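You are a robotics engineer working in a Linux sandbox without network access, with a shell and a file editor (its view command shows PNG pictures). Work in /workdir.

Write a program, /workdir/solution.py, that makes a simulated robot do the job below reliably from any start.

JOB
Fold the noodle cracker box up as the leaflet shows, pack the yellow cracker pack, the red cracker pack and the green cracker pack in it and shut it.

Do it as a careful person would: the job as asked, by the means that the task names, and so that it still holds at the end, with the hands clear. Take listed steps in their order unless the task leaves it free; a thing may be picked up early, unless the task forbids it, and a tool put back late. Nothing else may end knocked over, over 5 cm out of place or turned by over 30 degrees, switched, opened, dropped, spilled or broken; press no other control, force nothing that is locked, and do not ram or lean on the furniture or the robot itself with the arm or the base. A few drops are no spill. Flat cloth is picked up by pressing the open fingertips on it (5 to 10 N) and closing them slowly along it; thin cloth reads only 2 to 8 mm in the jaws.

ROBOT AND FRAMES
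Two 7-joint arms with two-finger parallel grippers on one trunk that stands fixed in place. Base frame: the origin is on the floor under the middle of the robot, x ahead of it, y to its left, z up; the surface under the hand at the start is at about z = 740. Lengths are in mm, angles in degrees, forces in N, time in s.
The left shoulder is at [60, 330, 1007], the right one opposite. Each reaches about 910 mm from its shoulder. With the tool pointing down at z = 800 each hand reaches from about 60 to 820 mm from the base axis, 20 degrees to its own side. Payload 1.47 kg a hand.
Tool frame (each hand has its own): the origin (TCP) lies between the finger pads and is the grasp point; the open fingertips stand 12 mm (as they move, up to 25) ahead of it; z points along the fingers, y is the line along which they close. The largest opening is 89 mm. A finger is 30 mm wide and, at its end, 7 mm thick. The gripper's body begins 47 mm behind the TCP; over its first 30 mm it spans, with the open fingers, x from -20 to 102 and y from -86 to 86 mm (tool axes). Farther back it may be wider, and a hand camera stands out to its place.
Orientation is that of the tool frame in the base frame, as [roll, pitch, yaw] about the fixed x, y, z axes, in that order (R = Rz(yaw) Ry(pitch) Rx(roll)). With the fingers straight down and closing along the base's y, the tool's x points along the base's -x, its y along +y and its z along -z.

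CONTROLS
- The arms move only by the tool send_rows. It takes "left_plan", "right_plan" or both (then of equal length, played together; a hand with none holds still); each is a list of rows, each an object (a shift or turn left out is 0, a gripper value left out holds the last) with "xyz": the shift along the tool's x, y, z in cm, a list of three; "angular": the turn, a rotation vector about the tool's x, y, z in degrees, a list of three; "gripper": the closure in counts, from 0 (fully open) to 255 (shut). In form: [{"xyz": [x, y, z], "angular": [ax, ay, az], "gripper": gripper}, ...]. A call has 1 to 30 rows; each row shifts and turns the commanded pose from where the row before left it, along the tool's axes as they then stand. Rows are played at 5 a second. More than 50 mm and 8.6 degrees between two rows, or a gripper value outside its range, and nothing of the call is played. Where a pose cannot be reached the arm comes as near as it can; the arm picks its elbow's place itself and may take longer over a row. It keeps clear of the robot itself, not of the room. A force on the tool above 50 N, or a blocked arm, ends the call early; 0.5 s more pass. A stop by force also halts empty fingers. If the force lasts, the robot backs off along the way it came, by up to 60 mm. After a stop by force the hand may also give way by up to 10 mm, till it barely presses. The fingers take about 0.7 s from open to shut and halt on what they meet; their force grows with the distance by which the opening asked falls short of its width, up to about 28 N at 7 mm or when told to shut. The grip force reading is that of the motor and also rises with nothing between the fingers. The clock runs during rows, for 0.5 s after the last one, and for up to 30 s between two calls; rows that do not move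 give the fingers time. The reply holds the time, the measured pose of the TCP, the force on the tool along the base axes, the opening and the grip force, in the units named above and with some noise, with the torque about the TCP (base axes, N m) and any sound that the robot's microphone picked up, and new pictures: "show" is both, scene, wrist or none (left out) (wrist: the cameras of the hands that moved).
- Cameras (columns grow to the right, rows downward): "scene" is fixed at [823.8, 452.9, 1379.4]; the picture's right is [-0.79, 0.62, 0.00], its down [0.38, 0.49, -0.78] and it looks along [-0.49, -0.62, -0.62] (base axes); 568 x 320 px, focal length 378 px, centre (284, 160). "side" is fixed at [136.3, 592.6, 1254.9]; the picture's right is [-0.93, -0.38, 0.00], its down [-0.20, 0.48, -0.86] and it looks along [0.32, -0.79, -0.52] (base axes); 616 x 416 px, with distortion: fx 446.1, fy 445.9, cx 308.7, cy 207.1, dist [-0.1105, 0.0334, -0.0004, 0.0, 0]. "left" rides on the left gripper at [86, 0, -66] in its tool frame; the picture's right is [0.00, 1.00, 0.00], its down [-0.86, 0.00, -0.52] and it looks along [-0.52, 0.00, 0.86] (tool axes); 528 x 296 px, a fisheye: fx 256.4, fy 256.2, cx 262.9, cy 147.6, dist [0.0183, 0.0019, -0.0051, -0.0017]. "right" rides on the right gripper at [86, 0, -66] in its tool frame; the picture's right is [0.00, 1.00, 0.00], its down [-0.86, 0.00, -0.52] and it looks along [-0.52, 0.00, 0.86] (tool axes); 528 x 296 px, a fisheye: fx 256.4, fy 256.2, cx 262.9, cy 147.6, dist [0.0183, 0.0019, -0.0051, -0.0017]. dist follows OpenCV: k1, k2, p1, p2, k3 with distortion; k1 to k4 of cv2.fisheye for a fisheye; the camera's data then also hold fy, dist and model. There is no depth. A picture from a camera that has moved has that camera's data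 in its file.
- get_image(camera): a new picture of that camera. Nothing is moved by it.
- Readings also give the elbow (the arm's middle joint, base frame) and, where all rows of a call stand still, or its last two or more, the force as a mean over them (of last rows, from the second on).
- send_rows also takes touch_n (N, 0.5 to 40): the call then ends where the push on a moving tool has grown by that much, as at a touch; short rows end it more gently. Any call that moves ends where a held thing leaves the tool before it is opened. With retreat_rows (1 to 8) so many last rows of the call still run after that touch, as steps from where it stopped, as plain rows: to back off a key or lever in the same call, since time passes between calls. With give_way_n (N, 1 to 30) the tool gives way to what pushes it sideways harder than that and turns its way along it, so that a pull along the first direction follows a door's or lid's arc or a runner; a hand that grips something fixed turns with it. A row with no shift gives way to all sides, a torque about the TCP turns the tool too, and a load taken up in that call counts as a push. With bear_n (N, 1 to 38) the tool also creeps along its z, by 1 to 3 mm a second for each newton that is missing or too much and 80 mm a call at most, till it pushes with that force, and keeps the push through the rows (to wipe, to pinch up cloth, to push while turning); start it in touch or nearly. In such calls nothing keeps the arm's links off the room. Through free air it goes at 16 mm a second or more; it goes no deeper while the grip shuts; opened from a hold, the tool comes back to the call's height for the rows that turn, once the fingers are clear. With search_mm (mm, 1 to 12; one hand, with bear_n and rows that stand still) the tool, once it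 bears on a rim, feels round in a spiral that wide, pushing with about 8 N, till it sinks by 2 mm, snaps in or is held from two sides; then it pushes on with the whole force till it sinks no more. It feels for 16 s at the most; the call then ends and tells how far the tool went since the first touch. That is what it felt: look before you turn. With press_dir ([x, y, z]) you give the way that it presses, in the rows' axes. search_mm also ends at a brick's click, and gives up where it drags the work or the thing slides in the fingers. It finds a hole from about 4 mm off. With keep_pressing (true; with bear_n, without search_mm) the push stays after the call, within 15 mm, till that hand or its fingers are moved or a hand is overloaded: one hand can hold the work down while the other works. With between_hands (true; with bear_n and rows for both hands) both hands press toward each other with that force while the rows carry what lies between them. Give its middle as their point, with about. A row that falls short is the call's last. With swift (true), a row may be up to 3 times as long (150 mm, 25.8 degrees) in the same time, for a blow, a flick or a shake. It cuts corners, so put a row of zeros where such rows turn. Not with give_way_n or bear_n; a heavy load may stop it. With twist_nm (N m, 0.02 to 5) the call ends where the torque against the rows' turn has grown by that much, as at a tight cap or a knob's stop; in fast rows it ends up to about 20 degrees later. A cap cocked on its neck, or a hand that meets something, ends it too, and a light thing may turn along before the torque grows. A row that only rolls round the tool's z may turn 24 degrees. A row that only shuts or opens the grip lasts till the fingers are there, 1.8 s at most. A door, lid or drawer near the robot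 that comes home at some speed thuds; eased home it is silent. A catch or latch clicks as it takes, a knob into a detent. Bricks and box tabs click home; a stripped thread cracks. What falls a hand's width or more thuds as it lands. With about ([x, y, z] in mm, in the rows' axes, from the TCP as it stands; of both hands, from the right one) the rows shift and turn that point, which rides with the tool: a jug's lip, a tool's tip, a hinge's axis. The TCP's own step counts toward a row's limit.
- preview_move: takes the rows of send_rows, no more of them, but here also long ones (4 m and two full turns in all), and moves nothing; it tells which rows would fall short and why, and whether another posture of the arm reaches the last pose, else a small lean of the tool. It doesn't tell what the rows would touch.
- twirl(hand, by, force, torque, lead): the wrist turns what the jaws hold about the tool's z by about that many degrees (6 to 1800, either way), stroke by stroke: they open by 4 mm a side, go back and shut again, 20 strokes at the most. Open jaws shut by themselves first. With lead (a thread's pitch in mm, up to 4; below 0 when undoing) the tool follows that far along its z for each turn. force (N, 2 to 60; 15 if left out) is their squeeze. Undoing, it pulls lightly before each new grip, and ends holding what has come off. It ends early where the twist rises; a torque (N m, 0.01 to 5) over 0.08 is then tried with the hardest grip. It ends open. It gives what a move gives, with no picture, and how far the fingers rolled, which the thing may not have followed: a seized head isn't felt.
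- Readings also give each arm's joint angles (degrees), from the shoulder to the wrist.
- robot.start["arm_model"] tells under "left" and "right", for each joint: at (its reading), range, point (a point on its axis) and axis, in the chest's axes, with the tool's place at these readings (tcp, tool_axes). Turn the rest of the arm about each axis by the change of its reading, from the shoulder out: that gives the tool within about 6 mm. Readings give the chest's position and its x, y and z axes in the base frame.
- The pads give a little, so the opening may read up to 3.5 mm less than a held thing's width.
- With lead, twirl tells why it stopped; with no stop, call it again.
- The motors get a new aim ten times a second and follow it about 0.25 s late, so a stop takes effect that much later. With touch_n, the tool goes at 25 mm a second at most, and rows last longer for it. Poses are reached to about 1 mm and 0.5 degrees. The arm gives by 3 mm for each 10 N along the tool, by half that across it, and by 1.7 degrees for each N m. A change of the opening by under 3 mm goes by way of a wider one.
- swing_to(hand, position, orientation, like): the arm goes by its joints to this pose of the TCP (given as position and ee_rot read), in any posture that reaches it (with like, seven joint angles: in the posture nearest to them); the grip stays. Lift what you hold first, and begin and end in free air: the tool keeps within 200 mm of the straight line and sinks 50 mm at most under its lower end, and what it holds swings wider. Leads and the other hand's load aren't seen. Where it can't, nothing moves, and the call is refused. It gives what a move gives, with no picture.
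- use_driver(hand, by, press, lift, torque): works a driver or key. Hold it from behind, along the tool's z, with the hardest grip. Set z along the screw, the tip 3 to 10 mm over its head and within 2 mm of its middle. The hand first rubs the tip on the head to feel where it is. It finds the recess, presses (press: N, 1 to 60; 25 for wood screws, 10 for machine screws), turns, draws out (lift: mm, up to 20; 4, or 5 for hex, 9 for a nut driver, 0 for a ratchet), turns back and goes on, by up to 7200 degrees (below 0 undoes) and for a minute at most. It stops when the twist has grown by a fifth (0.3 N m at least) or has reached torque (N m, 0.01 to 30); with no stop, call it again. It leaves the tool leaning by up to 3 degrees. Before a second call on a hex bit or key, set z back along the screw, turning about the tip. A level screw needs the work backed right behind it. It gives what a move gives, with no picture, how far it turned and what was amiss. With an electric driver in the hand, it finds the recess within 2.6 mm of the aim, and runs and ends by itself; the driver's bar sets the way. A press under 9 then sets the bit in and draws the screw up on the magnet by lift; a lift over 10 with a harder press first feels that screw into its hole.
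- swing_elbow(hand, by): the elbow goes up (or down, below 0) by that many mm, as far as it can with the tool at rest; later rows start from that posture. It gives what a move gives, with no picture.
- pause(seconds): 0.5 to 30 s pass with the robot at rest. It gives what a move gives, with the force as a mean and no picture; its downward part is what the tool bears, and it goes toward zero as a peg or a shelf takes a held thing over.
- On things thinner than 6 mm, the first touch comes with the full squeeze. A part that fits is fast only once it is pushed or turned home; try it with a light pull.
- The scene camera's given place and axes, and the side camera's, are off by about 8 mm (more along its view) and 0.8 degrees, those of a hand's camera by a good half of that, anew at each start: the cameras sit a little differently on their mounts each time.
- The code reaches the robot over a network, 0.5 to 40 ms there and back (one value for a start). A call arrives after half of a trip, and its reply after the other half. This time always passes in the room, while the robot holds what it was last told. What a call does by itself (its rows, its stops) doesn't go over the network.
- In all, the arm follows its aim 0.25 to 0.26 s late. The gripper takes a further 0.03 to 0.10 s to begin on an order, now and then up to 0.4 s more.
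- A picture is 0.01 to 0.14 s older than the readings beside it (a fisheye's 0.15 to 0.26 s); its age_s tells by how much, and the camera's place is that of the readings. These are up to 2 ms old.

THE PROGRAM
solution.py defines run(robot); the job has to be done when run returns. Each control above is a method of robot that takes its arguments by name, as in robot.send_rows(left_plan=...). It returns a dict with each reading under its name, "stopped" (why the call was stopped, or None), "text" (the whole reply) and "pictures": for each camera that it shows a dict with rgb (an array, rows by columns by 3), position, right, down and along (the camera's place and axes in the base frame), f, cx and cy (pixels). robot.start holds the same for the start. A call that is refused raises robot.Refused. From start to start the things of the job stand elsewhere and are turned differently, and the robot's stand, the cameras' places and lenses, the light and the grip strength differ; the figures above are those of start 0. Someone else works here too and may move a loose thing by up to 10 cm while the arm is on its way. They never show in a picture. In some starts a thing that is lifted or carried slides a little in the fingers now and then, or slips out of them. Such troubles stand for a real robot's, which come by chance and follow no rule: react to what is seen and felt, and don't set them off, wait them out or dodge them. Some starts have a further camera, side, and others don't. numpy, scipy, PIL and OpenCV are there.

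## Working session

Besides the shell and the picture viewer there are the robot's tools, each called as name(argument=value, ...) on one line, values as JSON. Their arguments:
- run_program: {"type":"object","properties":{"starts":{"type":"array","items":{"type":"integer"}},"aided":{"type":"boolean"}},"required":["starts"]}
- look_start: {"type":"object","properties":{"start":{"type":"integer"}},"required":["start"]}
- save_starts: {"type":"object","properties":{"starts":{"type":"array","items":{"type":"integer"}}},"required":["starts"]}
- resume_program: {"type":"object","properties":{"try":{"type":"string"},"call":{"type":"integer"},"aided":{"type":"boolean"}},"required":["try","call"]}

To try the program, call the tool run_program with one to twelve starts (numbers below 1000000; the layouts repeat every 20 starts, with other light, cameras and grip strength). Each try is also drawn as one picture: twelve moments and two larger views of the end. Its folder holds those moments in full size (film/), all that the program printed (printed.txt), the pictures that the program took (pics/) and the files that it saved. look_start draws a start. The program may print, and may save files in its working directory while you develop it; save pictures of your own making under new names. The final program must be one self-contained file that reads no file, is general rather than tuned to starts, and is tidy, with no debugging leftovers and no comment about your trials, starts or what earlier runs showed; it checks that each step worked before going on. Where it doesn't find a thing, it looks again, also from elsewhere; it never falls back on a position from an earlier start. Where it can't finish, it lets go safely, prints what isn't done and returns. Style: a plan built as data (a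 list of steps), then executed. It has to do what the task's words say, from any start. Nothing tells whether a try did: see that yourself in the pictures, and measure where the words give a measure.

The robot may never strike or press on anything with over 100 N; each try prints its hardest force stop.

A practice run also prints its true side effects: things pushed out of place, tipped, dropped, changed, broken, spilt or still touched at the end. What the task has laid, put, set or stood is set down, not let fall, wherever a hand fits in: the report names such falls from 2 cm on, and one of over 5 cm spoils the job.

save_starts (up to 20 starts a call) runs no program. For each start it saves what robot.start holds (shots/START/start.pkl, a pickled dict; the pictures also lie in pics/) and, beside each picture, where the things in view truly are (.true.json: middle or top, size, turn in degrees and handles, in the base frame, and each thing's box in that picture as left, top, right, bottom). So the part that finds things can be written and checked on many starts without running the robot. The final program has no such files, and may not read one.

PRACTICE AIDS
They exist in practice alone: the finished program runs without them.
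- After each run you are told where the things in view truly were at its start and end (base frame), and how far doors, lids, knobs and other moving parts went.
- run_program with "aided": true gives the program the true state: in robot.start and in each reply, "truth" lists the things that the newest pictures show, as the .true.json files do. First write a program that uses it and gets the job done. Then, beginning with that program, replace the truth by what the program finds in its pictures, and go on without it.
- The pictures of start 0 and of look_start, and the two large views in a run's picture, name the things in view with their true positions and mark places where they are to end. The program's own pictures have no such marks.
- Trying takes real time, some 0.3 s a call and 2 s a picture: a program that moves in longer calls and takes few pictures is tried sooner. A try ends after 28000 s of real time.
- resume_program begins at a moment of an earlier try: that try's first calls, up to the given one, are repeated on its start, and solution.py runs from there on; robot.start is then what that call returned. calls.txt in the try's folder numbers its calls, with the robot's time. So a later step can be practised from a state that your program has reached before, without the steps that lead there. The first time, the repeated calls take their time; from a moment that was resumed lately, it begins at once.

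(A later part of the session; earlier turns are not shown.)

run_program(starts=[322,323,326,328,329,332,335,337])

```text
start 322: the program ran to its end; ended at 1064 s after 757 calls; force stops 0; side effects: none; picture: runs/085_start322/film.png
truly, at the start (base frame, mm): noodle cracker box middle [431.0, -72.0, 741.0], turned -174.0 degrees; yellow cracker pack middle [332.0, 180.0, 750.0], turned -6.0 degrees; noodle cracker box inside top [431.0, -73.0, 743.0], turned -174.0 degrees; red cracker pack middle [356.0, 298.0, 750.0], turned -158.0 degrees; green cracker pack middle [537.0, 257.0, 750.0], turned 62.0 degrees; noodle cracker box back wall middle [443.0, -182.0, 741.0], turned to -0.0 degrees (shut 90.0, open 0.0); noodle cracker box left side middle [556.0, -58.0, 741.0], turned to 0.0 degrees (shut 90.0, open 0.0); noodle cracker box front wall middle [419.0, 38.0, 741.0], turned to -0.0 degrees (shut 90.0, open 0.0); noodle cracker box left back ear middle [567.0, -168.0, 741.0], turned to 0.0 degrees (shut 90.0, open 0.0); bamboo slat middle [405.0, 392.0, 756.0], turned 0.0 degrees; noodle cracker box right side middle [306.0, -85.0, 741.0], turned to 0.0 degrees (shut 90.0, open 0.0); noodle cracker box wall top middle [416.0, 66.0, 741.0], turned to -0.0 degrees (shut 90.0, open 0.0); noodle cracker box left front ear middle [543.0, 54.0, 741.0], turned to -0.0 degrees (shut 90.0, open 0.0); box leaflet middle [712.0, -77.0, 873.0], turned -93.0 degrees; noodle cracker box right back ear middle [318.0, -195.0, 741.0], turned to 0.0 degrees (shut 90.0, open 0.0); noodle cracker box inner wall middle [413.0, 92.0, 741.0], turned to -0.0 degrees (shut 90.0, open 0.0)
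truly, at the end (base frame, mm): noodle cracker box middle [375.0, 78.0, 741.0], turned -175.0 degrees; yellow cracker pack middle [319.0, 71.0, 753.0], turned 94.0 degrees; noodle cracker box inside top [375.0, 76.0, 743.0], turned -175.0 degrees; red cracker pack middle [428.0, 81.0, 753.0], turned -86.0 degrees; green cracker pack middle [373.0, 77.0, 753.0], turned 95.0 degrees; noodle cracker box wall top middle [367.0, 161.0, 790.0], turned to 90.3 degrees (shut 90.0, open 0.0); noodle cracker box right lid wing middle [277.0, 67.0, 770.0], turned to 87.9 degrees (shut 90.0, open 0.0); noodle cracker box lid middle [375.0, 73.0, 788.0], turned to 90.6 degrees (shut 90.0, open 0.0); noodle cracker box right side middle [274.0, 69.0, 766.0], turned to 90.4 degrees (shut 90.0, open 0.0); noodle cracker box right front ear middle [295.0, 154.0, 765.0], turned to 89.6 degrees (shut 90.0, open 0.0); noodle cracker box front wall middle [366.0, 164.0, 766.0], turned to 89.4 degrees (shut 90.0, open 0.0); noodle cracker box lid flap middle [368.0, 151.0, 768.0], turned to 99.8 degrees (shut 90.0, open 0.0); noodle cracker box inner wall middle [367.0, 157.0, 766.0], turned to 88.8 degrees (shut 90.0, open 0.0); noodle cracker box right back ear middle [308.0, -12.0, 765.0], turned to 89.8 degrees (shut 90.0, open 0.0); noodle cracker box left front ear middle [438.0, 168.0, 765.0], turned to 89.6 degrees (shut 90.0, open 0.0); noodle cracker box back wall middle [383.0, -8.0, 766.0], turned to 90.3 degrees (shut 90.0, open 0.0)
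truly, parts that move: noodle cracker box back wall turns from 90 (shut) to 0 (open) degrees: -0 at the start, -1.1 to 90.5 on the way, 90.3 at the end; noodle cracker box left side turns from 90 (shut) to 0 (open) degrees: 0 at the start, -0.1 to 158 on the way, 90.9 at the end; noodle cracker box front wall turns from 90 (shut) to 0 (open) degrees: -0 at the start, -0.1 to 90.7 on the way, 89.4 at the end; noodle cracker box left back ear turns from 90 (shut) to 0 (open) degrees: 0 at the start, -69 to 165.8 on the way, 89.8 at the end; noodle cracker box right side turns from 90 (shut) to 0 (open) degrees: 0 at the start, 0 to 157.1 on the way, 90.4 at the end; noodle cracker box wall top turns from 90 (shut) to 0 (open) degrees: -0 at the start, -0.3 to 91.8 on the way, 90.3 at the end; noodle cracker box left front ear turns from 90 (shut) to 0 (open) degrees: -0 at the start, -69.1 to 167.5 on the way, 89.6 at the end; noodle cracker box right back ear turns from 90 (shut) to 0 (open) degrees: 0 at the start, -66.4 to 164.3 on the way, 89.8 at the end
The box is packed and shut.

start 323: the program ran to its end; ended at 1091 s after 799 calls; force stops 0; side effects: none; picture: runs/085_start323/film.png
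truly, at the start (base frame, mm): noodle cracker box middle [397.0, -180.0, 741.0], turned -180.0 degrees; yellow cracker pack middle [263.0, 73.0, 750.0], turned -82.0 degrees; noodle cracker box inside top [397.0, -182.0, 743.0], turned -180.0 degrees; red cracker pack middle [305.0, 209.0, 750.0], turned 159.0 degrees; green cracker pack middle [536.0, 189.0, 750.0], turned -54.0 degrees; noodle cracker box left back ear middle [524.0, -289.0, 741.0], turned to 0.0 degrees (shut 90.0, open 0.0); noodle cracker box left side middle [523.0, -179.0, 741.0], turned to 0.0 degrees (shut 90.0, open 0.0); noodle cracker box back wall middle [398.0, -291.0, 741.0], turned to -0.0 degrees (shut 90.0, open 0.0); noodle cracker box left lid wing middle [515.0, -399.0, 741.0], turned to 0.0 degrees (shut 90.0, open 0.0); bamboo slat middle [355.0, 292.0, 756.0], turned 0.0 degrees; noodle cracker box inner wall middle [396.0, -15.0, 741.0], turned to -0.0 degrees (shut 90.0, open 0.0); box leaflet middle [736.0, -158.0, 873.0], turned -98.0 degrees; noodle cracker box lid middle [399.0, -397.0, 741.0], turned to 0.0 degrees (shut 90.0, open 0.0); dowel cap middle [500.0, 330.0, 749.0], turned 90.0 degrees; noodle cracker box wall top middle [396.0, -42.0, 741.0], turned to -0.0 degrees (shut 90.0, open 0.0); bamboo slat middle [355.0, 346.0, 756.0], turned 0.0 degrees
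truly, at the end (base frame, mm): noodle cracker box middle [375.0, 77.0, 741.0], turned -174.0 degrees; yellow cracker pack middle [320.0, 68.0, 753.0], turned -81.0 degrees; noodle cracker box inside top [375.0, 75.0, 743.0], turned -174.0 degrees; red cracker pack middle [431.0, 82.0, 753.0], turned 96.0 degrees; green cracker pack middle [375.0, 75.0, 753.0], turned -84.0 degrees; noodle cracker box wall top middle [366.0, 160.0, 790.0], turned to 90.0 degrees (shut 90.0, open 0.0); noodle cracker box right lid wing middle [278.0, 65.0, 770.0], turned to 87.9 degrees (shut 90.0, open 0.0); noodle cracker box lid middle [375.0, 72.0, 789.0], turned to 90.4 degrees (shut 90.0, open 0.0); noodle cracker box right side middle [274.0, 66.0, 766.0], turned to 90.5 degrees (shut 90.0, open 0.0); noodle cracker box right front ear middle [295.0, 152.0, 765.0], turned to 89.6 degrees (shut 90.0, open 0.0); noodle cracker box front wall middle [366.0, 163.0, 766.0], turned to 89.4 degrees (shut 90.0, open 0.0); noodle cracker box lid flap middle [367.0, 149.0, 768.0], turned to 99.5 degrees (shut 90.0, open 0.0); noodle cracker box inner wall middle [367.0, 156.0, 766.0], turned to 89.2 degrees (shut 90.0, open 0.0); noodle cracker box left front ear middle [438.0, 167.0, 765.0], turned to 89.6 degrees (shut 90.0, open 0.0); noodle cracker box back wall middle [384.0, -10.0, 766.0], turned to 90.3 degrees (shut 90.0, open 0.0); bamboo slat middle [355.0, 292.0, 756.0], turned 0.0 degrees
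truly, parts that move: noodle cracker box left back ear turns from 90 (shut) to 0 (open) degrees: 0 at the start, -70 to 167.5 on the way, 90 at the end; noodle cracker box left side turns from 90 (shut) to 0 (open) degrees: 0 at the start, 0 to 158.2 on the way, 90.3 at the end; noodle cracker box back wall turns from 90 (shut) to 0 (open) degrees: -0 at the start, -1.5 to 90.5 on the way, 90.3 at the end; noodle cracker box left lid wing turns from 90 (shut) to 0 (open) degrees: 0 at the start, 0 to 103.4 on the way, 87.9 at the end; noodle cracker box inner wall turns from 90 (shut) to 0 (open) degrees: -0 at the start, -0 to 140.5 on the way, 89.2 at the end; noodle cracker box lid turns from 90 (shut) to 0 (open) degrees: 0 at the start, -0.6 to 90.4 on the way, 90.4 at the end; noodle cracker box wall top turns from 90 (shut) to 0 (open) degrees: -0 at the start, -0.5 to 91.6 on the way, 90 at the end; noodle cracker box left front ear turns from 90 (shut) to 0 (open) degrees: -0 at the start, -70 to 165 on the way, 89.6 at the end
The box is packed and shut.

start 326: the program ran to its end; ended at 1095 s after 748 calls; force stops 0; side effects: none; picture: runs/085_start326/film.png
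truly, at the start (base frame, mm): noodle cracker box middle [472.0, -82.0, 741.0], turned 170.0 degrees; yellow cracker pack middle [319.0, 173.0, 750.0], turned 17.0 degrees; noodle cracker box inside top [471.0, -83.0, 743.0], turned 170.0 degrees; red cracker pack middle [379.0, 285.0, 750.0], turned -4.0 degrees; green cracker pack middle [598.0, 301.0, 750.0], turned -51.0 degrees; noodle cracker box right side middle [348.0, -59.0, 741.0], turned to 0.0 degrees (shut 90.0, open 0.0); noodle cracker box right back ear middle [329.0, -168.0, 741.0], turned to 0.0 degrees (shut 90.0, open 0.0); noodle cracker box right front ear middle [368.0, 51.0, 741.0], turned to -0.0 degrees (shut 90.0, open 0.0); noodle cracker box back wall middle [452.0, -191.0, 741.0], turned to -0.0 degrees (shut 90.0, open 0.0); noodle cracker box front wall middle [492.0, 27.0, 741.0], turned to -0.0 degrees (shut 90.0, open 0.0); bamboo slat middle [405.0, 392.0, 756.0], turned 0.0 degrees; noodle cracker box wall top middle [496.0, 54.0, 741.0], turned to -0.0 degrees (shut 90.0, open 0.0); noodle cracker box inner wall middle [501.0, 81.0, 741.0], turned to -0.0 degrees (shut 90.0, open 0.0); bamboo slat middle [405.0, 446.0, 756.0], turned 0.0 degrees; noodle cracker box left side middle [595.0, -104.0, 741.0], turned to 0.0 degrees (shut 90.0, open 0.0); noodle cracker box right lid wing middle [319.0, -277.0, 741.0], turned to 0.0 degrees (shut 90.0, open 0.0)
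truly, at the end (base frame, mm): noodle cracker box middle [374.0, 77.0, 741.0], turned -175.0 degrees; yellow cracker pack middle [318.0, 71.0, 753.0], turned 97.0 degrees; noodle cracker box inside top [374.0, 76.0, 743.0], turned -175.0 degrees; red cracker pack middle [430.0, 81.0, 753.0], turned -83.0 degrees; green cracker pack middle [373.0, 77.0, 753.0], turned -85.0 degrees; noodle cracker box wall top middle [366.0, 161.0, 790.0], turned to 89.8 degrees (shut 90.0, open 0.0); noodle cracker box right lid wing middle [277.0, 67.0, 770.0], turned to 87.9 degrees (shut 90.0, open 0.0); noodle cracker box lid middle [374.0, 73.0, 789.0], turned to 90.2 degrees (shut 90.0, open 0.0); noodle cracker box right side middle [273.0, 68.0, 766.0], turned to 90.5 degrees (shut 90.0, open 0.0); noodle cracker box right front ear middle [294.0, 154.0, 765.0], turned to 89.6 degrees (shut 90.0, open 0.0); noodle cracker box lid flap middle [367.0, 151.0, 769.0], turned to 98.7 degrees (shut 90.0, open 0.0); noodle cracker box front wall middle [366.0, 164.0, 766.0], turned to 89.4 degrees (shut 90.0, open 0.0); noodle cracker box inner wall middle [367.0, 157.0, 766.0], turned to 89.3 degrees (shut 90.0, open 0.0); noodle cracker box right back ear middle [308.0, -12.0, 765.0], turned to 89.8 degrees (shut 90.0, open 0.0); noodle cracker box left front ear middle [438.0, 167.0, 765.0], turned to 89.6 degrees (shut 90.0, open 0.0); noodle cracker box back wall middle [382.0, -9.0, 766.0], turned to 90.3 degrees (shut 90.0, open 0.0)
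truly, parts that move: noodle cracker box right side turns from 90 (shut) to 0 (open) degrees: 0 at the start, 0 to 157.9 on the way, 90.5 at the end; noodle cracker box right back ear turns from 90 (shut) to 0 (open) degrees: 0 at the start, -69 to 165.2 on the way, 89.8 at the end; noodle cracker box right front ear turns from 90 (shut) to 0 (open) degrees: -0 at the start, -69.1 to 164.6 on the way, 89.6 at the end; noodle cracker box back wall turns from 90 (shut) to 0 (open) degrees: -0 at the start, -1 to 90.5 on the way, 90.3 at the end; noodle cracker box front wall turns from 90 (shut) to 0 (open) degrees: -0 at the start, -0.1 to 90.7 on the way, 89.4 at the end; noodle cracker box wall top turns from 90 (shut) to 0 (open) degrees: -0 at the start, -0.6 to 91.3 on the way, 89.8 at the end; noodle cracker box inner wall turns from 90 (shut) to 0 (open) degrees: -0 at the start, -0 to 140.5 on the way, 89.3 at the end; noodle cracker box left side turns from 90 (shut) to 0 (open) degrees: 0 at the start, 0 to 158 on the way, 90.7 at the end
The box is packed and shut.

start 328: the program ran to its end; ended at 1081 s after 741 calls; force stops 0; side effects: none; picture: runs/085_start328/film.png
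truly, at the start (base frame, mm): noodle cracker box middle [500.0, -138.0, 741.0], turned -176.0 degrees; yellow cracker pack middle [308.0, 95.0, 750.0], turned -164.0 degrees; noodle cracker box inside top [500.0, -140.0, 743.0], turned -176.0 degrees; red cracker pack middle [255.0, 237.0, 750.0], turned -78.0 degrees; green cracker pack middle [452.0, 246.0, 750.0], turned -174.0 degrees; bamboo slat middle [355.0, 342.0, 756.0], turned 0.0 degrees; dowel cap middle [500.0, 380.0, 749.0], turned 90.0 degrees; dowel cap middle [555.0, 380.0, 749.0], turned 90.0 degrees; bamboo slat middle [355.0, 396.0, 756.0], turned 0.0 degrees; dowel cap middle [500.0, 435.0, 749.0], turned 90.0 degrees; noodle cracker box right side middle [374.0, -148.0, 741.0], turned to 0.0 degrees (shut 90.0, open 0.0); dowel cap middle [555.0, 435.0, 749.0], turned 90.0 degrees; bamboo slat middle [355.0, 450.0, 756.0], turned 0.0 degrees; noodle cracker box front wall middle [491.0, -28.0, 741.0], turned to -0.0 degrees (shut 90.0, open 0.0); noodle cracker box right front ear middle [366.0, -36.0, 741.0], turned to -0.0 degrees (shut 90.0, open 0.0); noodle cracker box back wall middle [508.0, -249.0, 741.0], turned to -0.0 degrees (shut 90.0, open 0.0)
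truly, at the end (base frame, mm): noodle cracker box middle [374.0, 79.0, 741.0], turned -173.0 degrees; yellow cracker pack middle [318.0, 71.0, 753.0], turned -83.0 degrees; noodle cracker box inside top [374.0, 77.0, 743.0], turned -173.0 degrees; red cracker pack middle [428.0, 84.0, 753.0], turned -85.0 degrees; green cracker pack middle [374.0, 79.0, 753.0], turned 97.0 degrees; noodle cracker box wall top middle [364.0, 162.0, 790.0], turned to 89.8 degrees (shut 90.0, open 0.0); noodle cracker box right lid wing middle [278.0, 65.0, 770.0], turned to 87.9 degrees (shut 90.0, open 0.0); noodle cracker box lid middle [375.0, 74.0, 789.0], turned to 90.1 degrees (shut 90.0, open 0.0); noodle cracker box right side middle [274.0, 66.0, 766.0], turned to 90.5 degrees (shut 90.0, open 0.0); noodle cracker box right front ear middle [292.0, 153.0, 765.0], turned to 89.6 degrees (shut 90.0, open 0.0); noodle cracker box lid flap middle [365.0, 152.0, 769.0], turned to 99.8 degrees (shut 90.0, open 0.0); noodle cracker box front wall middle [363.0, 165.0, 766.0], turned to 89.4 degrees (shut 90.0, open 0.0); noodle cracker box inner wall middle [364.0, 158.0, 766.0], turned to 89.4 degrees (shut 90.0, open 0.0); noodle cracker box right back ear middle [311.0, -13.0, 765.0], turned to 89.8 degrees (shut 90.0, open 0.0); noodle cracker box left front ear middle [435.0, 171.0, 765.0], turned to 89.6 degrees (shut 90.0, open 0.0); noodle cracker box back wall middle [385.0, -7.0, 766.0], turned to 90.3 degrees (shut 90.0, open 0.0)
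truly, parts that move: noodle cracker box right side turns from 90 (shut) to 0 (open) degrees: 0 at the start, 0 to 158.3 on the way, 90.5 at the end; noodle cracker box front wall turns from 90 (shut) to 0 (open) degrees: -0 at the start, -0.1 to 90.7 on the way, 89.4 at the end; noodle cracker box right front ear turns from 90 (shut) to 0 (open) degrees: -0 at the start, -70.5 to 165.4 on the way, 89.6 at the end; noodle cracker box back wall turns from 90 (shut) to 0 (open) degrees: -0 at the start, -1 to 90.5 on the way, 90.3 at the end; noodle cracker box right back ear turns from 90 (shut) to 0 (open) degrees: 0 at the start, -70.4 to 164.4 on the way, 89.8 at the end; noodle cracker box wall top turns from 90 (shut) to 0 (open) degrees: -0 at the start, -0.5 to 91.4 on the way, 89.8 at the end; noodle cracker box inner wall turns from 90 (shut) to 0 (open) degrees: -0 at the start, -0 to 141.2 on the way, 89.4 at the end; noodle cracker box left side turns from 90 (shut) to 0 (open) degrees: 0 at the start, 0 to 157.8 on the way, 90.3 at the end
The box is packed and shut.

start 329: the program ran to its end; ended at 1098 s after 784 calls; force stops 0; side effects: none; picture: runs/085_start329/film.png
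truly, at the start (base frame, mm): noodle cracker box middle [413.0, -184.0, 741.0], turned 158.0 degrees; yellow cracker pack middle [324.0, 42.0, 750.0], turned 26.0 degrees; noodle cracker box inside top [412.0, -186.0, 743.0], turned 158.0 degrees; red cracker pack middle [296.0, 214.0, 750.0], turned -11.0 degrees; green cracker pack middle [497.0, 177.0, 750.0], turned 52.0 degrees; noodle cracker box front wall middle [455.0, -82.0, 741.0], turned to -0.0 degrees (shut 90.0, open 0.0); noodle cracker box left side middle [529.0, -232.0, 741.0], turned to 0.0 degrees (shut 90.0, open 0.0); noodle cracker box back wall middle [371.0, -287.0, 741.0], turned to -0.0 degrees (shut 90.0, open 0.0); noodle cracker box wall top middle [465.0, -56.0, 741.0], turned to -0.0 degrees (shut 90.0, open 0.0); noodle cracker box right side middle [296.0, -137.0, 741.0], turned to 0.0 degrees (shut 90.0, open 0.0); noodle cracker box left front ear middle [571.0, -128.0, 741.0], turned to -0.0 degrees (shut 90.0, open 0.0); noodle cracker box inner wall middle [475.0, -32.0, 741.0], turned to -0.0 degrees (shut 90.0, open 0.0); noodle cracker box left back ear middle [487.0, -334.0, 741.0], turned to 0.0 degrees (shut 90.0, open 0.0); noodle cracker box right front ear middle [339.0, -33.0, 741.0], turned to -0.0 degrees (shut 90.0, open 0.0); noodle cracker box right back ear middle [255.0, -239.0, 741.0], turned to 0.0 degrees (shut 90.0, open 0.0); bamboo slat middle [355.0, 292.0, 756.0], turned 0.0 degrees
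truly, at the end (base frame, mm): noodle cracker box middle [375.0, 81.0, 741.0], turned -173.0 degrees; yellow cracker pack middle [319.0, 71.0, 753.0], turned 96.0 degrees; noodle cracker box inside top [375.0, 79.0, 743.0], turned -173.0 degrees; red cracker pack middle [429.0, 86.0, 753.0], turned -83.0 degrees; green cracker pack middle [375.0, 78.0, 753.0], turned 97.0 degrees; noodle cracker box wall top middle [365.0, 163.0, 790.0], turned to 89.9 degrees (shut 90.0, open 0.0); noodle cracker box right lid wing middle [278.0, 67.0, 770.0], turned to 87.9 degrees (shut 90.0, open 0.0); noodle cracker box lid middle [376.0, 76.0, 789.0], turned to 90.1 degrees (shut 90.0, open 0.0); noodle cracker box right side middle [274.0, 68.0, 766.0], turned to 90.4 degrees (shut 90.0, open 0.0); noodle cracker box right front ear middle [293.0, 154.0, 765.0], turned to 89.6 degrees (shut 90.0, open 0.0); noodle cracker box lid flap middle [366.0, 153.0, 769.0], turned to 99.7 degrees (shut 90.0, open 0.0); noodle cracker box front wall middle [364.0, 167.0, 766.0], turned to 89.4 degrees (shut 90.0, open 0.0); noodle cracker box inner wall middle [365.0, 160.0, 766.0], turned to 89.2 degrees (shut 90.0, open 0.0); noodle cracker box left front ear middle [437.0, 172.0, 766.0], turned to 89.6 degrees (shut 90.0, open 0.0); bamboo slat middle [355.0, 292.0, 756.0], turned 0.0 degrees; noodle cracker box back wall middle [386.0, -5.0, 766.0], turned to 90.3 degrees (shut 90.0, open 0.0)
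truly, parts that move: noodle cracker box front wall turns from 90 (shut) to 0 (open) degrees: -0 at the start, -0.1 to 90.7 on the way, 89.4 at the end; noodle cracker box left side turns from 90 (shut) to 0 (open) degrees: 0 at the start, -0.2 to 157.2 on the way, 89.9 at the end; noodle cracker box back wall turns from 90 (shut) to 0 (open) degrees: -0 at the start, -1.1 to 90.5 on the way, 90.3 at the end; noodle cracker box wall top turns from 90 (shut) to 0 (open) degrees: -0 at the start, -0.4 to 91.5 on the way, 89.9 at the end; noodle cracker box right side turns from 90 (shut) to 0 (open) degrees: 0 at the start, 0 to 158.6 on the way, 90.4 at the end; noodle cracker box left front ear turns from 90 (shut) to 0 (open) degrees: -0 at the start, -66.1 to 165.2 on the way, 89.6 at the end; noodle cracker box inner wall turns from 90 (shut) to 0 (open) degrees: -0 at the start, -0 to 139.6 on the way, 89.2 at the end; noodle cracker box left back ear turns from 90 (shut) to 0 (open) degrees: 0 at the start, -66 to 165.3 on the way, 89.8 at the end
The box is packed and shut.

start 332: the program ran to its end; ended at 1090 s after 764 calls; force stops 0; side effects: none; picture: runs/085_start332/film.png
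truly, at the start (base frame, mm): noodle cracker box middle [395.0, -134.0, 741.0], turned 177.0 degrees; yellow cracker pack middle [407.0, 103.0, 750.0], turned -6.0 degrees; noodle cracker box inside top [394.0, -135.0, 743.0], turned 177.0 degrees; red cracker pack middle [405.0, 223.0, 750.0], turned 162.0 degrees; green cracker pack middle [589.0, 224.0, 750.0], turned 23.0 degrees; dowel cap middle [550.0, 380.0, 749.0], turned 90.0 degrees; bamboo slat middle [405.0, 342.0, 756.0], turned 0.0 degrees; dowel cap middle [550.0, 435.0, 749.0], turned 90.0 degrees; bamboo slat middle [405.0, 396.0, 756.0], turned 0.0 degrees; dowel cap middle [605.0, 380.0, 749.0], turned 90.0 degrees; dowel cap middle [605.0, 435.0, 749.0], turned 90.0 degrees; bamboo slat middle [405.0, 450.0, 756.0], turned 0.0 degrees; bamboo slat middle [405.0, 504.0, 756.0], turned 0.0 degrees; bamboo slat middle [405.0, 558.0, 756.0], turned 0.0 degrees; noodle cracker box front wall middle [401.0, -23.0, 741.0], turned to -0.0 degrees (shut 90.0, open 0.0); dowelled foot middle [580.0, 587.0, 767.0], turned 0.0 degrees
truly, at the end (base frame, mm): noodle cracker box middle [373.0, 82.0, 741.0], turned -174.0 degrees; yellow cracker pack middle [317.0, 72.0, 753.0], turned 95.0 degrees; noodle cracker box inside top [373.0, 80.0, 743.0], turned -174.0 degrees; red cracker pack middle [426.0, 85.0, 753.0], turned 94.0 degrees; green cracker pack middle [371.0, 81.0, 753.0], turned 96.0 degrees; noodle cracker box wall top middle [363.0, 165.0, 790.0], turned to 90.3 degrees (shut 90.0, open 0.0); noodle cracker box right lid wing middle [276.0, 69.0, 770.0], turned to 87.9 degrees (shut 90.0, open 0.0); noodle cracker box lid middle [373.0, 77.0, 789.0], turned to 90.2 degrees (shut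 90.0, open 0.0); noodle cracker box right side middle [272.0, 71.0, 766.0], turned to 90.3 degrees (shut 90.0, open 0.0); noodle cracker box right front ear middle [292.0, 157.0, 765.0], turned to 89.6 degrees (shut 90.0, open 0.0); noodle cracker box lid flap middle [364.0, 154.0, 769.0], turned to 100.5 degrees (shut 90.0, open 0.0); noodle cracker box front wall middle [363.0, 168.0, 766.0], turned to 89.4 degrees (shut 90.0, open 0.0); noodle cracker box inner wall middle [364.0, 161.0, 766.0], turned to 88.8 degrees (shut 90.0, open 0.0); noodle cracker box right back ear middle [308.0, -9.0, 765.0], turned to 89.8 degrees (shut 90.0, open 0.0); noodle cracker box left front ear middle [435.0, 173.0, 766.0], turned to 89.6 degrees (shut 90.0, open 0.0); noodle cracker box back wall middle [382.0, -4.0, 766.0], turned to 90.3 degrees (shut 90.0, open 0.0)
truly, parts that move: noodle cracker box front wall turns from 90 (shut) to 0 (open) degrees: -0 at the start, -0.1 to 90.7 on the way, 89.4 at the end; noodle cracker box wall top turns from 90 (shut) to 0 (open) degrees: -0 at the start, -0.6 to 91.9 on the way, 90.3 at the end; noodle cracker box inner wall turns from 90 (shut) to 0 (open) degrees: -0 at the start, -0 to 140 on the way, 88.8 at the end; noodle cracker box right side turns from 90 (shut) to 0 (open) degrees: 0 at the start, 0 to 156.4 on the way, 90.3 at the end; noodle cracker box right front ear turns from 90 (shut) to 0 (open) degrees: -0 at the start, -64.2 to 164.9 on the way, 89.6 at the end; noodle cracker box left side turns from 90 (shut) to 0 (open) degrees: 0 at the start, -0.1 to 158 on the way, 89.9 at the end; noodle cracker box left front ear turns from 90 (shut) to 0 (open) degrees: -0 at the start, -69.1 to 165.5 on the way, 89.6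 at the end; noodle cracker box back wall turns from 90 (shut) to 0 (open) degrees: -0 at the start, -0.7 to 90.5 on the way, 90.3 at the end
The box is packed and shut.

start 335: the program ran to its end; ended at 1106 s after 803 calls; force stops 0; side effects: none; picture: runs/085_start335/film.png
truly, at the start (base frame, mm): noodle cracker box middle [499.0, -191.0, 741.0], turned 173.0 degrees; yellow cracker pack middle [431.0, 118.0, 750.0], turned 27.0 degrees; noodle cracker box inside top [498.0, -192.0, 743.0], turned 173.0 degrees; red cracker pack middle [444.0, 223.0, 750.0], turned 10.0 degrees; green cracker pack middle [588.0, 81.0, 750.0], turned -61.0 degrees; noodle cracker box right side middle [374.0, -176.0, 741.0], turned to 0.0 degrees (shut 90.0, open 0.0); bamboo slat middle [405.0, 292.0, 756.0], turned 0.0 degrees; noodle cracker box right back ear middle [361.0, -286.0, 741.0], turned to 0.0 degrees (shut 90.0, open 0.0); noodle cracker box inner wall middle [518.0, -27.0, 741.0], turned to -0.0 degrees (shut 90.0, open 0.0); noodle cracker box right front ear middle [387.0, -65.0, 741.0], turned to -0.0 degrees (shut 90.0, open 0.0); noodle cracker box back wall middle [486.0, -301.0, 741.0], turned to -0.0 degrees (shut 90.0, open 0.0); noodle cracker box front wall middle [511.0, -81.0, 741.0], turned to -0.0 degrees (shut 90.0, open 0.0); noodle cracker box wall top middle [515.0, -53.0, 741.0], turned to -0.0 degrees (shut 90.0, open 0.0); bamboo slat middle [405.0, 346.0, 756.0], turned 0.0 degrees; dowel cap middle [550.0, 330.0, 749.0], turned 90.0 degrees; noodle cracker box left side middle [623.0, -205.0, 741.0], turned to 0.0 degrees (shut 90.0, open 0.0)
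truly, at the end (base frame, mm): noodle cracker box middle [376.0, 82.0, 741.0], turned -175.0 degrees; yellow cracker pack middle [322.0, 76.0, 753.0], turned 96.0 degrees; noodle cracker box inside top [376.0, 80.0, 743.0], turned -175.0 degrees; red cracker pack middle [431.0, 85.0, 753.0], turned 91.0 degrees; green cracker pack middle [374.0, 82.0, 753.0], turned -85.0 degrees; noodle cracker box wall top middle [370.0, 165.0, 790.0], turned to 90.1 degrees (shut 90.0, open 0.0); noodle cracker box lid middle [377.0, 77.0, 789.0], turned to 90.2 degrees (shut 90.0, open 0.0); noodle cracker box right lid wing middle [279.0, 72.0, 770.0], turned to 87.9 degrees (shut 90.0, open 0.0); noodle cracker box right side middle [275.0, 74.0, 766.0], turned to 90.3 degrees (shut 90.0, open 0.0); noodle cracker box right front ear middle [298.0, 159.0, 765.0], turned to 89.6 degrees (shut 90.0, open 0.0); noodle cracker box lid flap middle [370.0, 155.0, 769.0], turned to 98.4 degrees (shut 90.0, open 0.0); noodle cracker box front wall middle [369.0, 168.0, 766.0], turned to 89.4 degrees (shut 90.0, open 0.0); noodle cracker box inner wall middle [370.0, 161.0, 766.0], turned to 89.1 degrees (shut 90.0, open 0.0); noodle cracker box right back ear middle [309.0, -7.0, 765.0], turned to 89.7 degrees (shut 90.0, open 0.0); noodle cracker box left front ear middle [441.0, 171.0, 765.0], turned to 89.6 degrees (shut 90.0, open 0.0); noodle cracker box back wall middle [383.0, -5.0, 766.0], turned to 90.2 degrees (shut 90.0, open 0.0)
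truly, parts that move: noodle cracker box right side turns from 90 (shut) to 0 (open) degrees: 0 at the start, -0.1 to 157.9 on the way, 90.3 at the end; noodle cracker box right back ear turns from 90 (shut) to 0 (open) degrees: 0 at the start, -69.1 to 165 on the way, 89.7 at the end; noodle cracker box inner wall turns from 90 (shut) to 0 (open) degrees: -0 at the start, -0 to 140.6 on the way, 89.1 at the end; noodle cracker box right front ear turns from 90 (shut) to 0 (open) degrees: -0 at the start, -69.1 to 166.2 on the way, 89.6 at the end; noodle cracker box back wall turns from 90 (shut) to 0 (open) degrees: -0 at the start, -1.2 to 90.5 on the way, 90.2 at the end; noodle cracker box front wall turns from 90 (shut) to 0 (open) degrees: -0 at the start, -0.1 to 90.7 on the way, 89.4 at the end; noodle cracker box wall top turns from 90 (shut) to 0 (open) degrees: -0 at the start, -0.5 to 91.6 on the way, 90.1 at the end; noodle cracker box left side turns from 90 (shut) to 0 (open) degrees: 0 at the start, 0 to 158.3 on the way, 90.6 at the end
The box is packed and shut.

start 337: the program ran to its end; ended at 1052 s after 732 calls; force stops 0; side effects: none; picture: runs/085_start337/film.png
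truly, at the start (base frame, mm): noodle cracker box middle [403.0, -192.0, 741.0], turned -166.0 degrees; yellow cracker pack middle [418.0, 78.0, 750.0], turned 178.0 degrees; noodle cracker box inside top [403.0, -193.0, 743.0], turned -166.0 degrees; red cracker pack middle [353.0, 172.0, 750.0], turned -6.0 degrees; green cracker pack middle [571.0, 149.0, 750.0], turned 103.0 degrees; noodle cracker box left side middle [525.0, -162.0, 741.0], turned to 0.0 degrees (shut 90.0, open 0.0); noodle cracker box front wall middle [376.0, -84.0, 741.0], turned to -0.0 degrees (shut 90.0, open 0.0); noodle cracker box back wall middle [429.0, -299.0, 741.0], turned to -0.0 degrees (shut 90.0, open 0.0); noodle cracker box wall top middle [370.0, -57.0, 741.0], turned to -0.0 degrees (shut 90.0, open 0.0); noodle cracker box left front ear middle [498.0, -53.0, 741.0], turned to -0.0 degrees (shut 90.0, open 0.0); noodle cracker box left back ear middle [551.0, -269.0, 741.0], turned to 0.0 degrees (shut 90.0, open 0.0); noodle cracker box inner wall middle [364.0, -31.0, 741.0], turned to -0.0 degrees (shut 90.0, open 0.0); noodle cracker box right side middle [281.0, -221.0, 741.0], turned to 0.0 degrees (shut 90.0, open 0.0); bamboo slat middle [405.0, 292.0, 756.0], turned 0.0 degrees; noodle cracker box right front ear middle [254.0, -112.0, 741.0], turned to -0.0 degrees (shut 90.0, open 0.0); noodle cracker box right back ear middle [307.0, -328.0, 741.0], turned to 0.0 degrees (shut 90.0, open 0.0)
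truly, at the end (base frame, mm): noodle cracker box middle [373.0, 84.0, 741.0], turned -175.0 degrees; yellow cracker pack middle [319.0, 77.0, 753.0], turned -82.0 degrees; noodle cracker box inside top [373.0, 82.0, 743.0], turned -175.0 degrees; red cracker pack middle [430.0, 88.0, 753.0], turned 95.0 degrees; green cracker pack middle [373.0, 83.0, 753.0], turned 96.0 degrees; noodle cracker box wall top middle [365.0, 167.0, 790.0], turned to 90.0 degrees (shut 90.0, open 0.0); noodle cracker box right lid wing middle [276.0, 74.0, 770.0], turned to 87.8 degrees (shut 90.0, open 0.0); noodle cracker box lid middle [373.0, 79.0, 788.0], turned to 90.5 degrees (shut 90.0, open 0.0); noodle cracker box right side middle [272.0, 75.0, 766.0], turned to 90.0 degrees (shut 90.0, open 0.0); noodle cracker box right front ear middle [293.0, 161.0, 766.0], turned to 89.6 degrees (shut 90.0, open 0.0); noodle cracker box front wall middle [365.0, 170.0, 766.0], turned to 89.4 degrees (shut 90.0, open 0.0); noodle cracker box lid flap middle [366.0, 157.0, 768.0], turned to 99.0 degrees (shut 90.0, open 0.0); noodle cracker box inner wall middle [366.0, 163.0, 766.0], turned to 89.2 degrees (shut 90.0, open 0.0); noodle cracker box right back ear middle [306.0, -6.0, 765.0], turned to 89.8 degrees (shut 90.0, open 0.0); noodle cracker box left front ear middle [437.0, 173.0, 765.0], turned to 89.6 degrees (shut 90.0, open 0.0); noodle cracker box back wall middle [380.0, -2.0, 766.0], turned to 90.3 degrees (shut 90.0, open 0.0)
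truly, parts that move: noodle cracker box left side turns from 90 (shut) to 0 (open) degrees: 0 at the start, 0 to 157.8 on the way, 90.5 at the end; noodle cracker box front wall turns from 90 (shut) to 0 (open) degrees: -0 at the start, -0.1 to 90.7 on the way, 89.4 at the end; noodle cracker box back wall turns from 90 (shut) to 0 (open) degrees: -0 at the start, -1.4 to 90.5 on the way, 90.3 at the end; noodle cracker box wall top turns from 90 (shut) to 0 (open) degrees: -0 at the start, -0.6 to 91.4 on the way, 90 at the end; noodle cracker box left front ear turns from 90 (shut) to 0 (open) degrees: -0 at the start, -68.5 to 165.5 on the way, 89.6 at the end; noodle cracker box left back ear turns from 90 (shut) to 0 (open) degrees: 0 at the start, -68.4 to 164.3 on the way, 89.8 at the end; noodle cracker box inner wall turns from 90 (shut) to 0 (open) degrees: -0 at the start, -0 to 139.4 on the way, 89.2 at the end; noodle cracker box right side turns from 90 (shut) to 0 (open) degrees: 0 at the start, 0 to 157.7 on the way, 90 at the end
The box is packed and shut.
```

```bash
cd /workdir && for d in runs/085_start*; do echo "== $d"; cat $d/printed.txt; done; cmp solution.py dev/final_084.py && echo same
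```

```text
== runs/085_start322
The box is packed and shut.
== runs/085_start323
The box is packed and shut.
== runs/085_start326
The box is packed and shut.
== runs/085_start328
The box is packed and shut.
== runs/085_start329
The box is packed and shut.
== runs/085_start332
The box is packed and shut.
== runs/085_start335
The box is packed and shut.
== runs/085_start337
The box is packed and shut.
same
```

View /workdir/runs/085_start337/film.png

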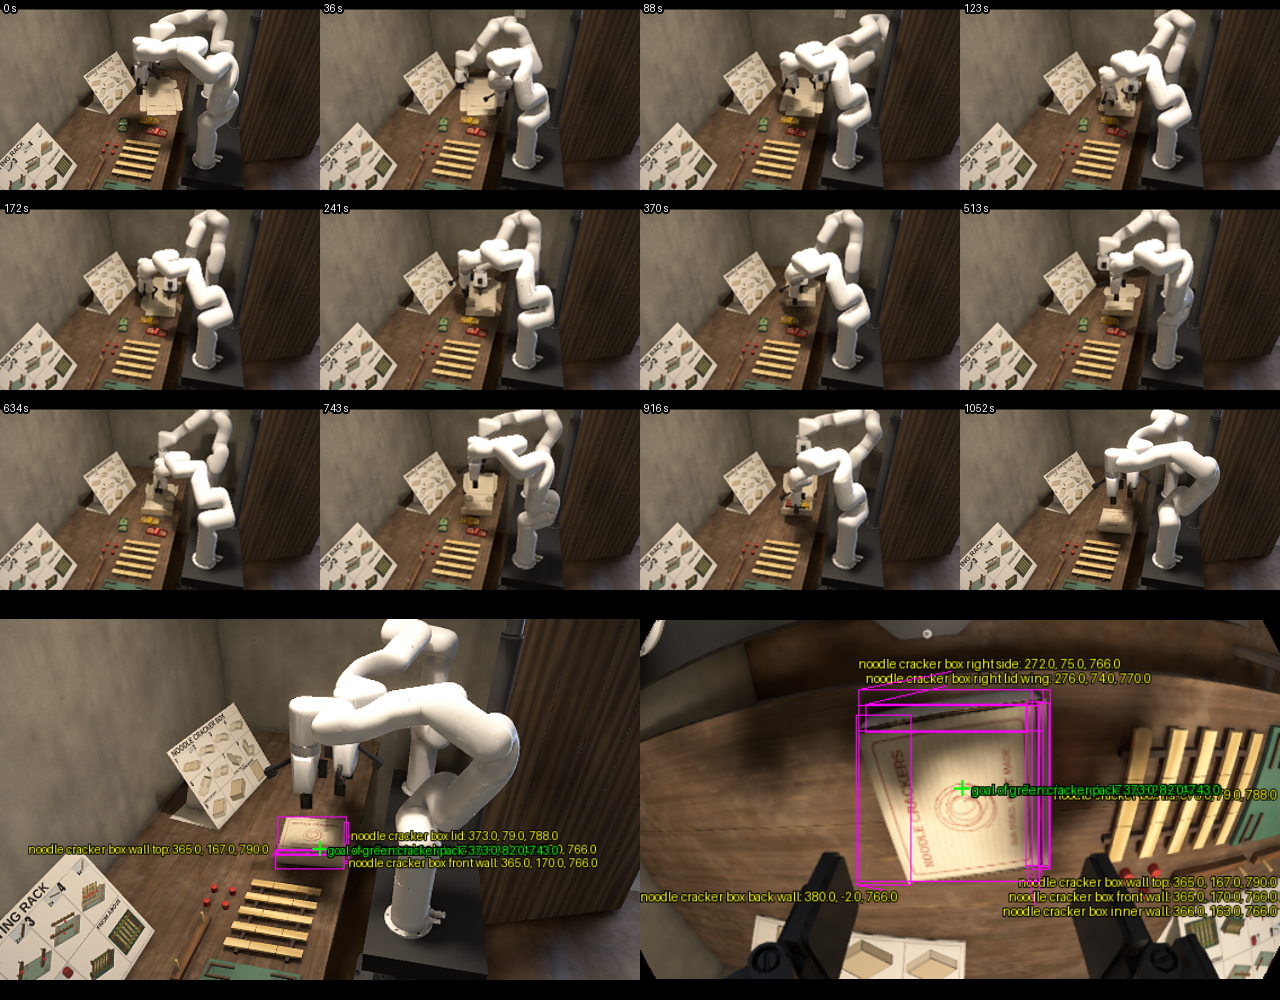

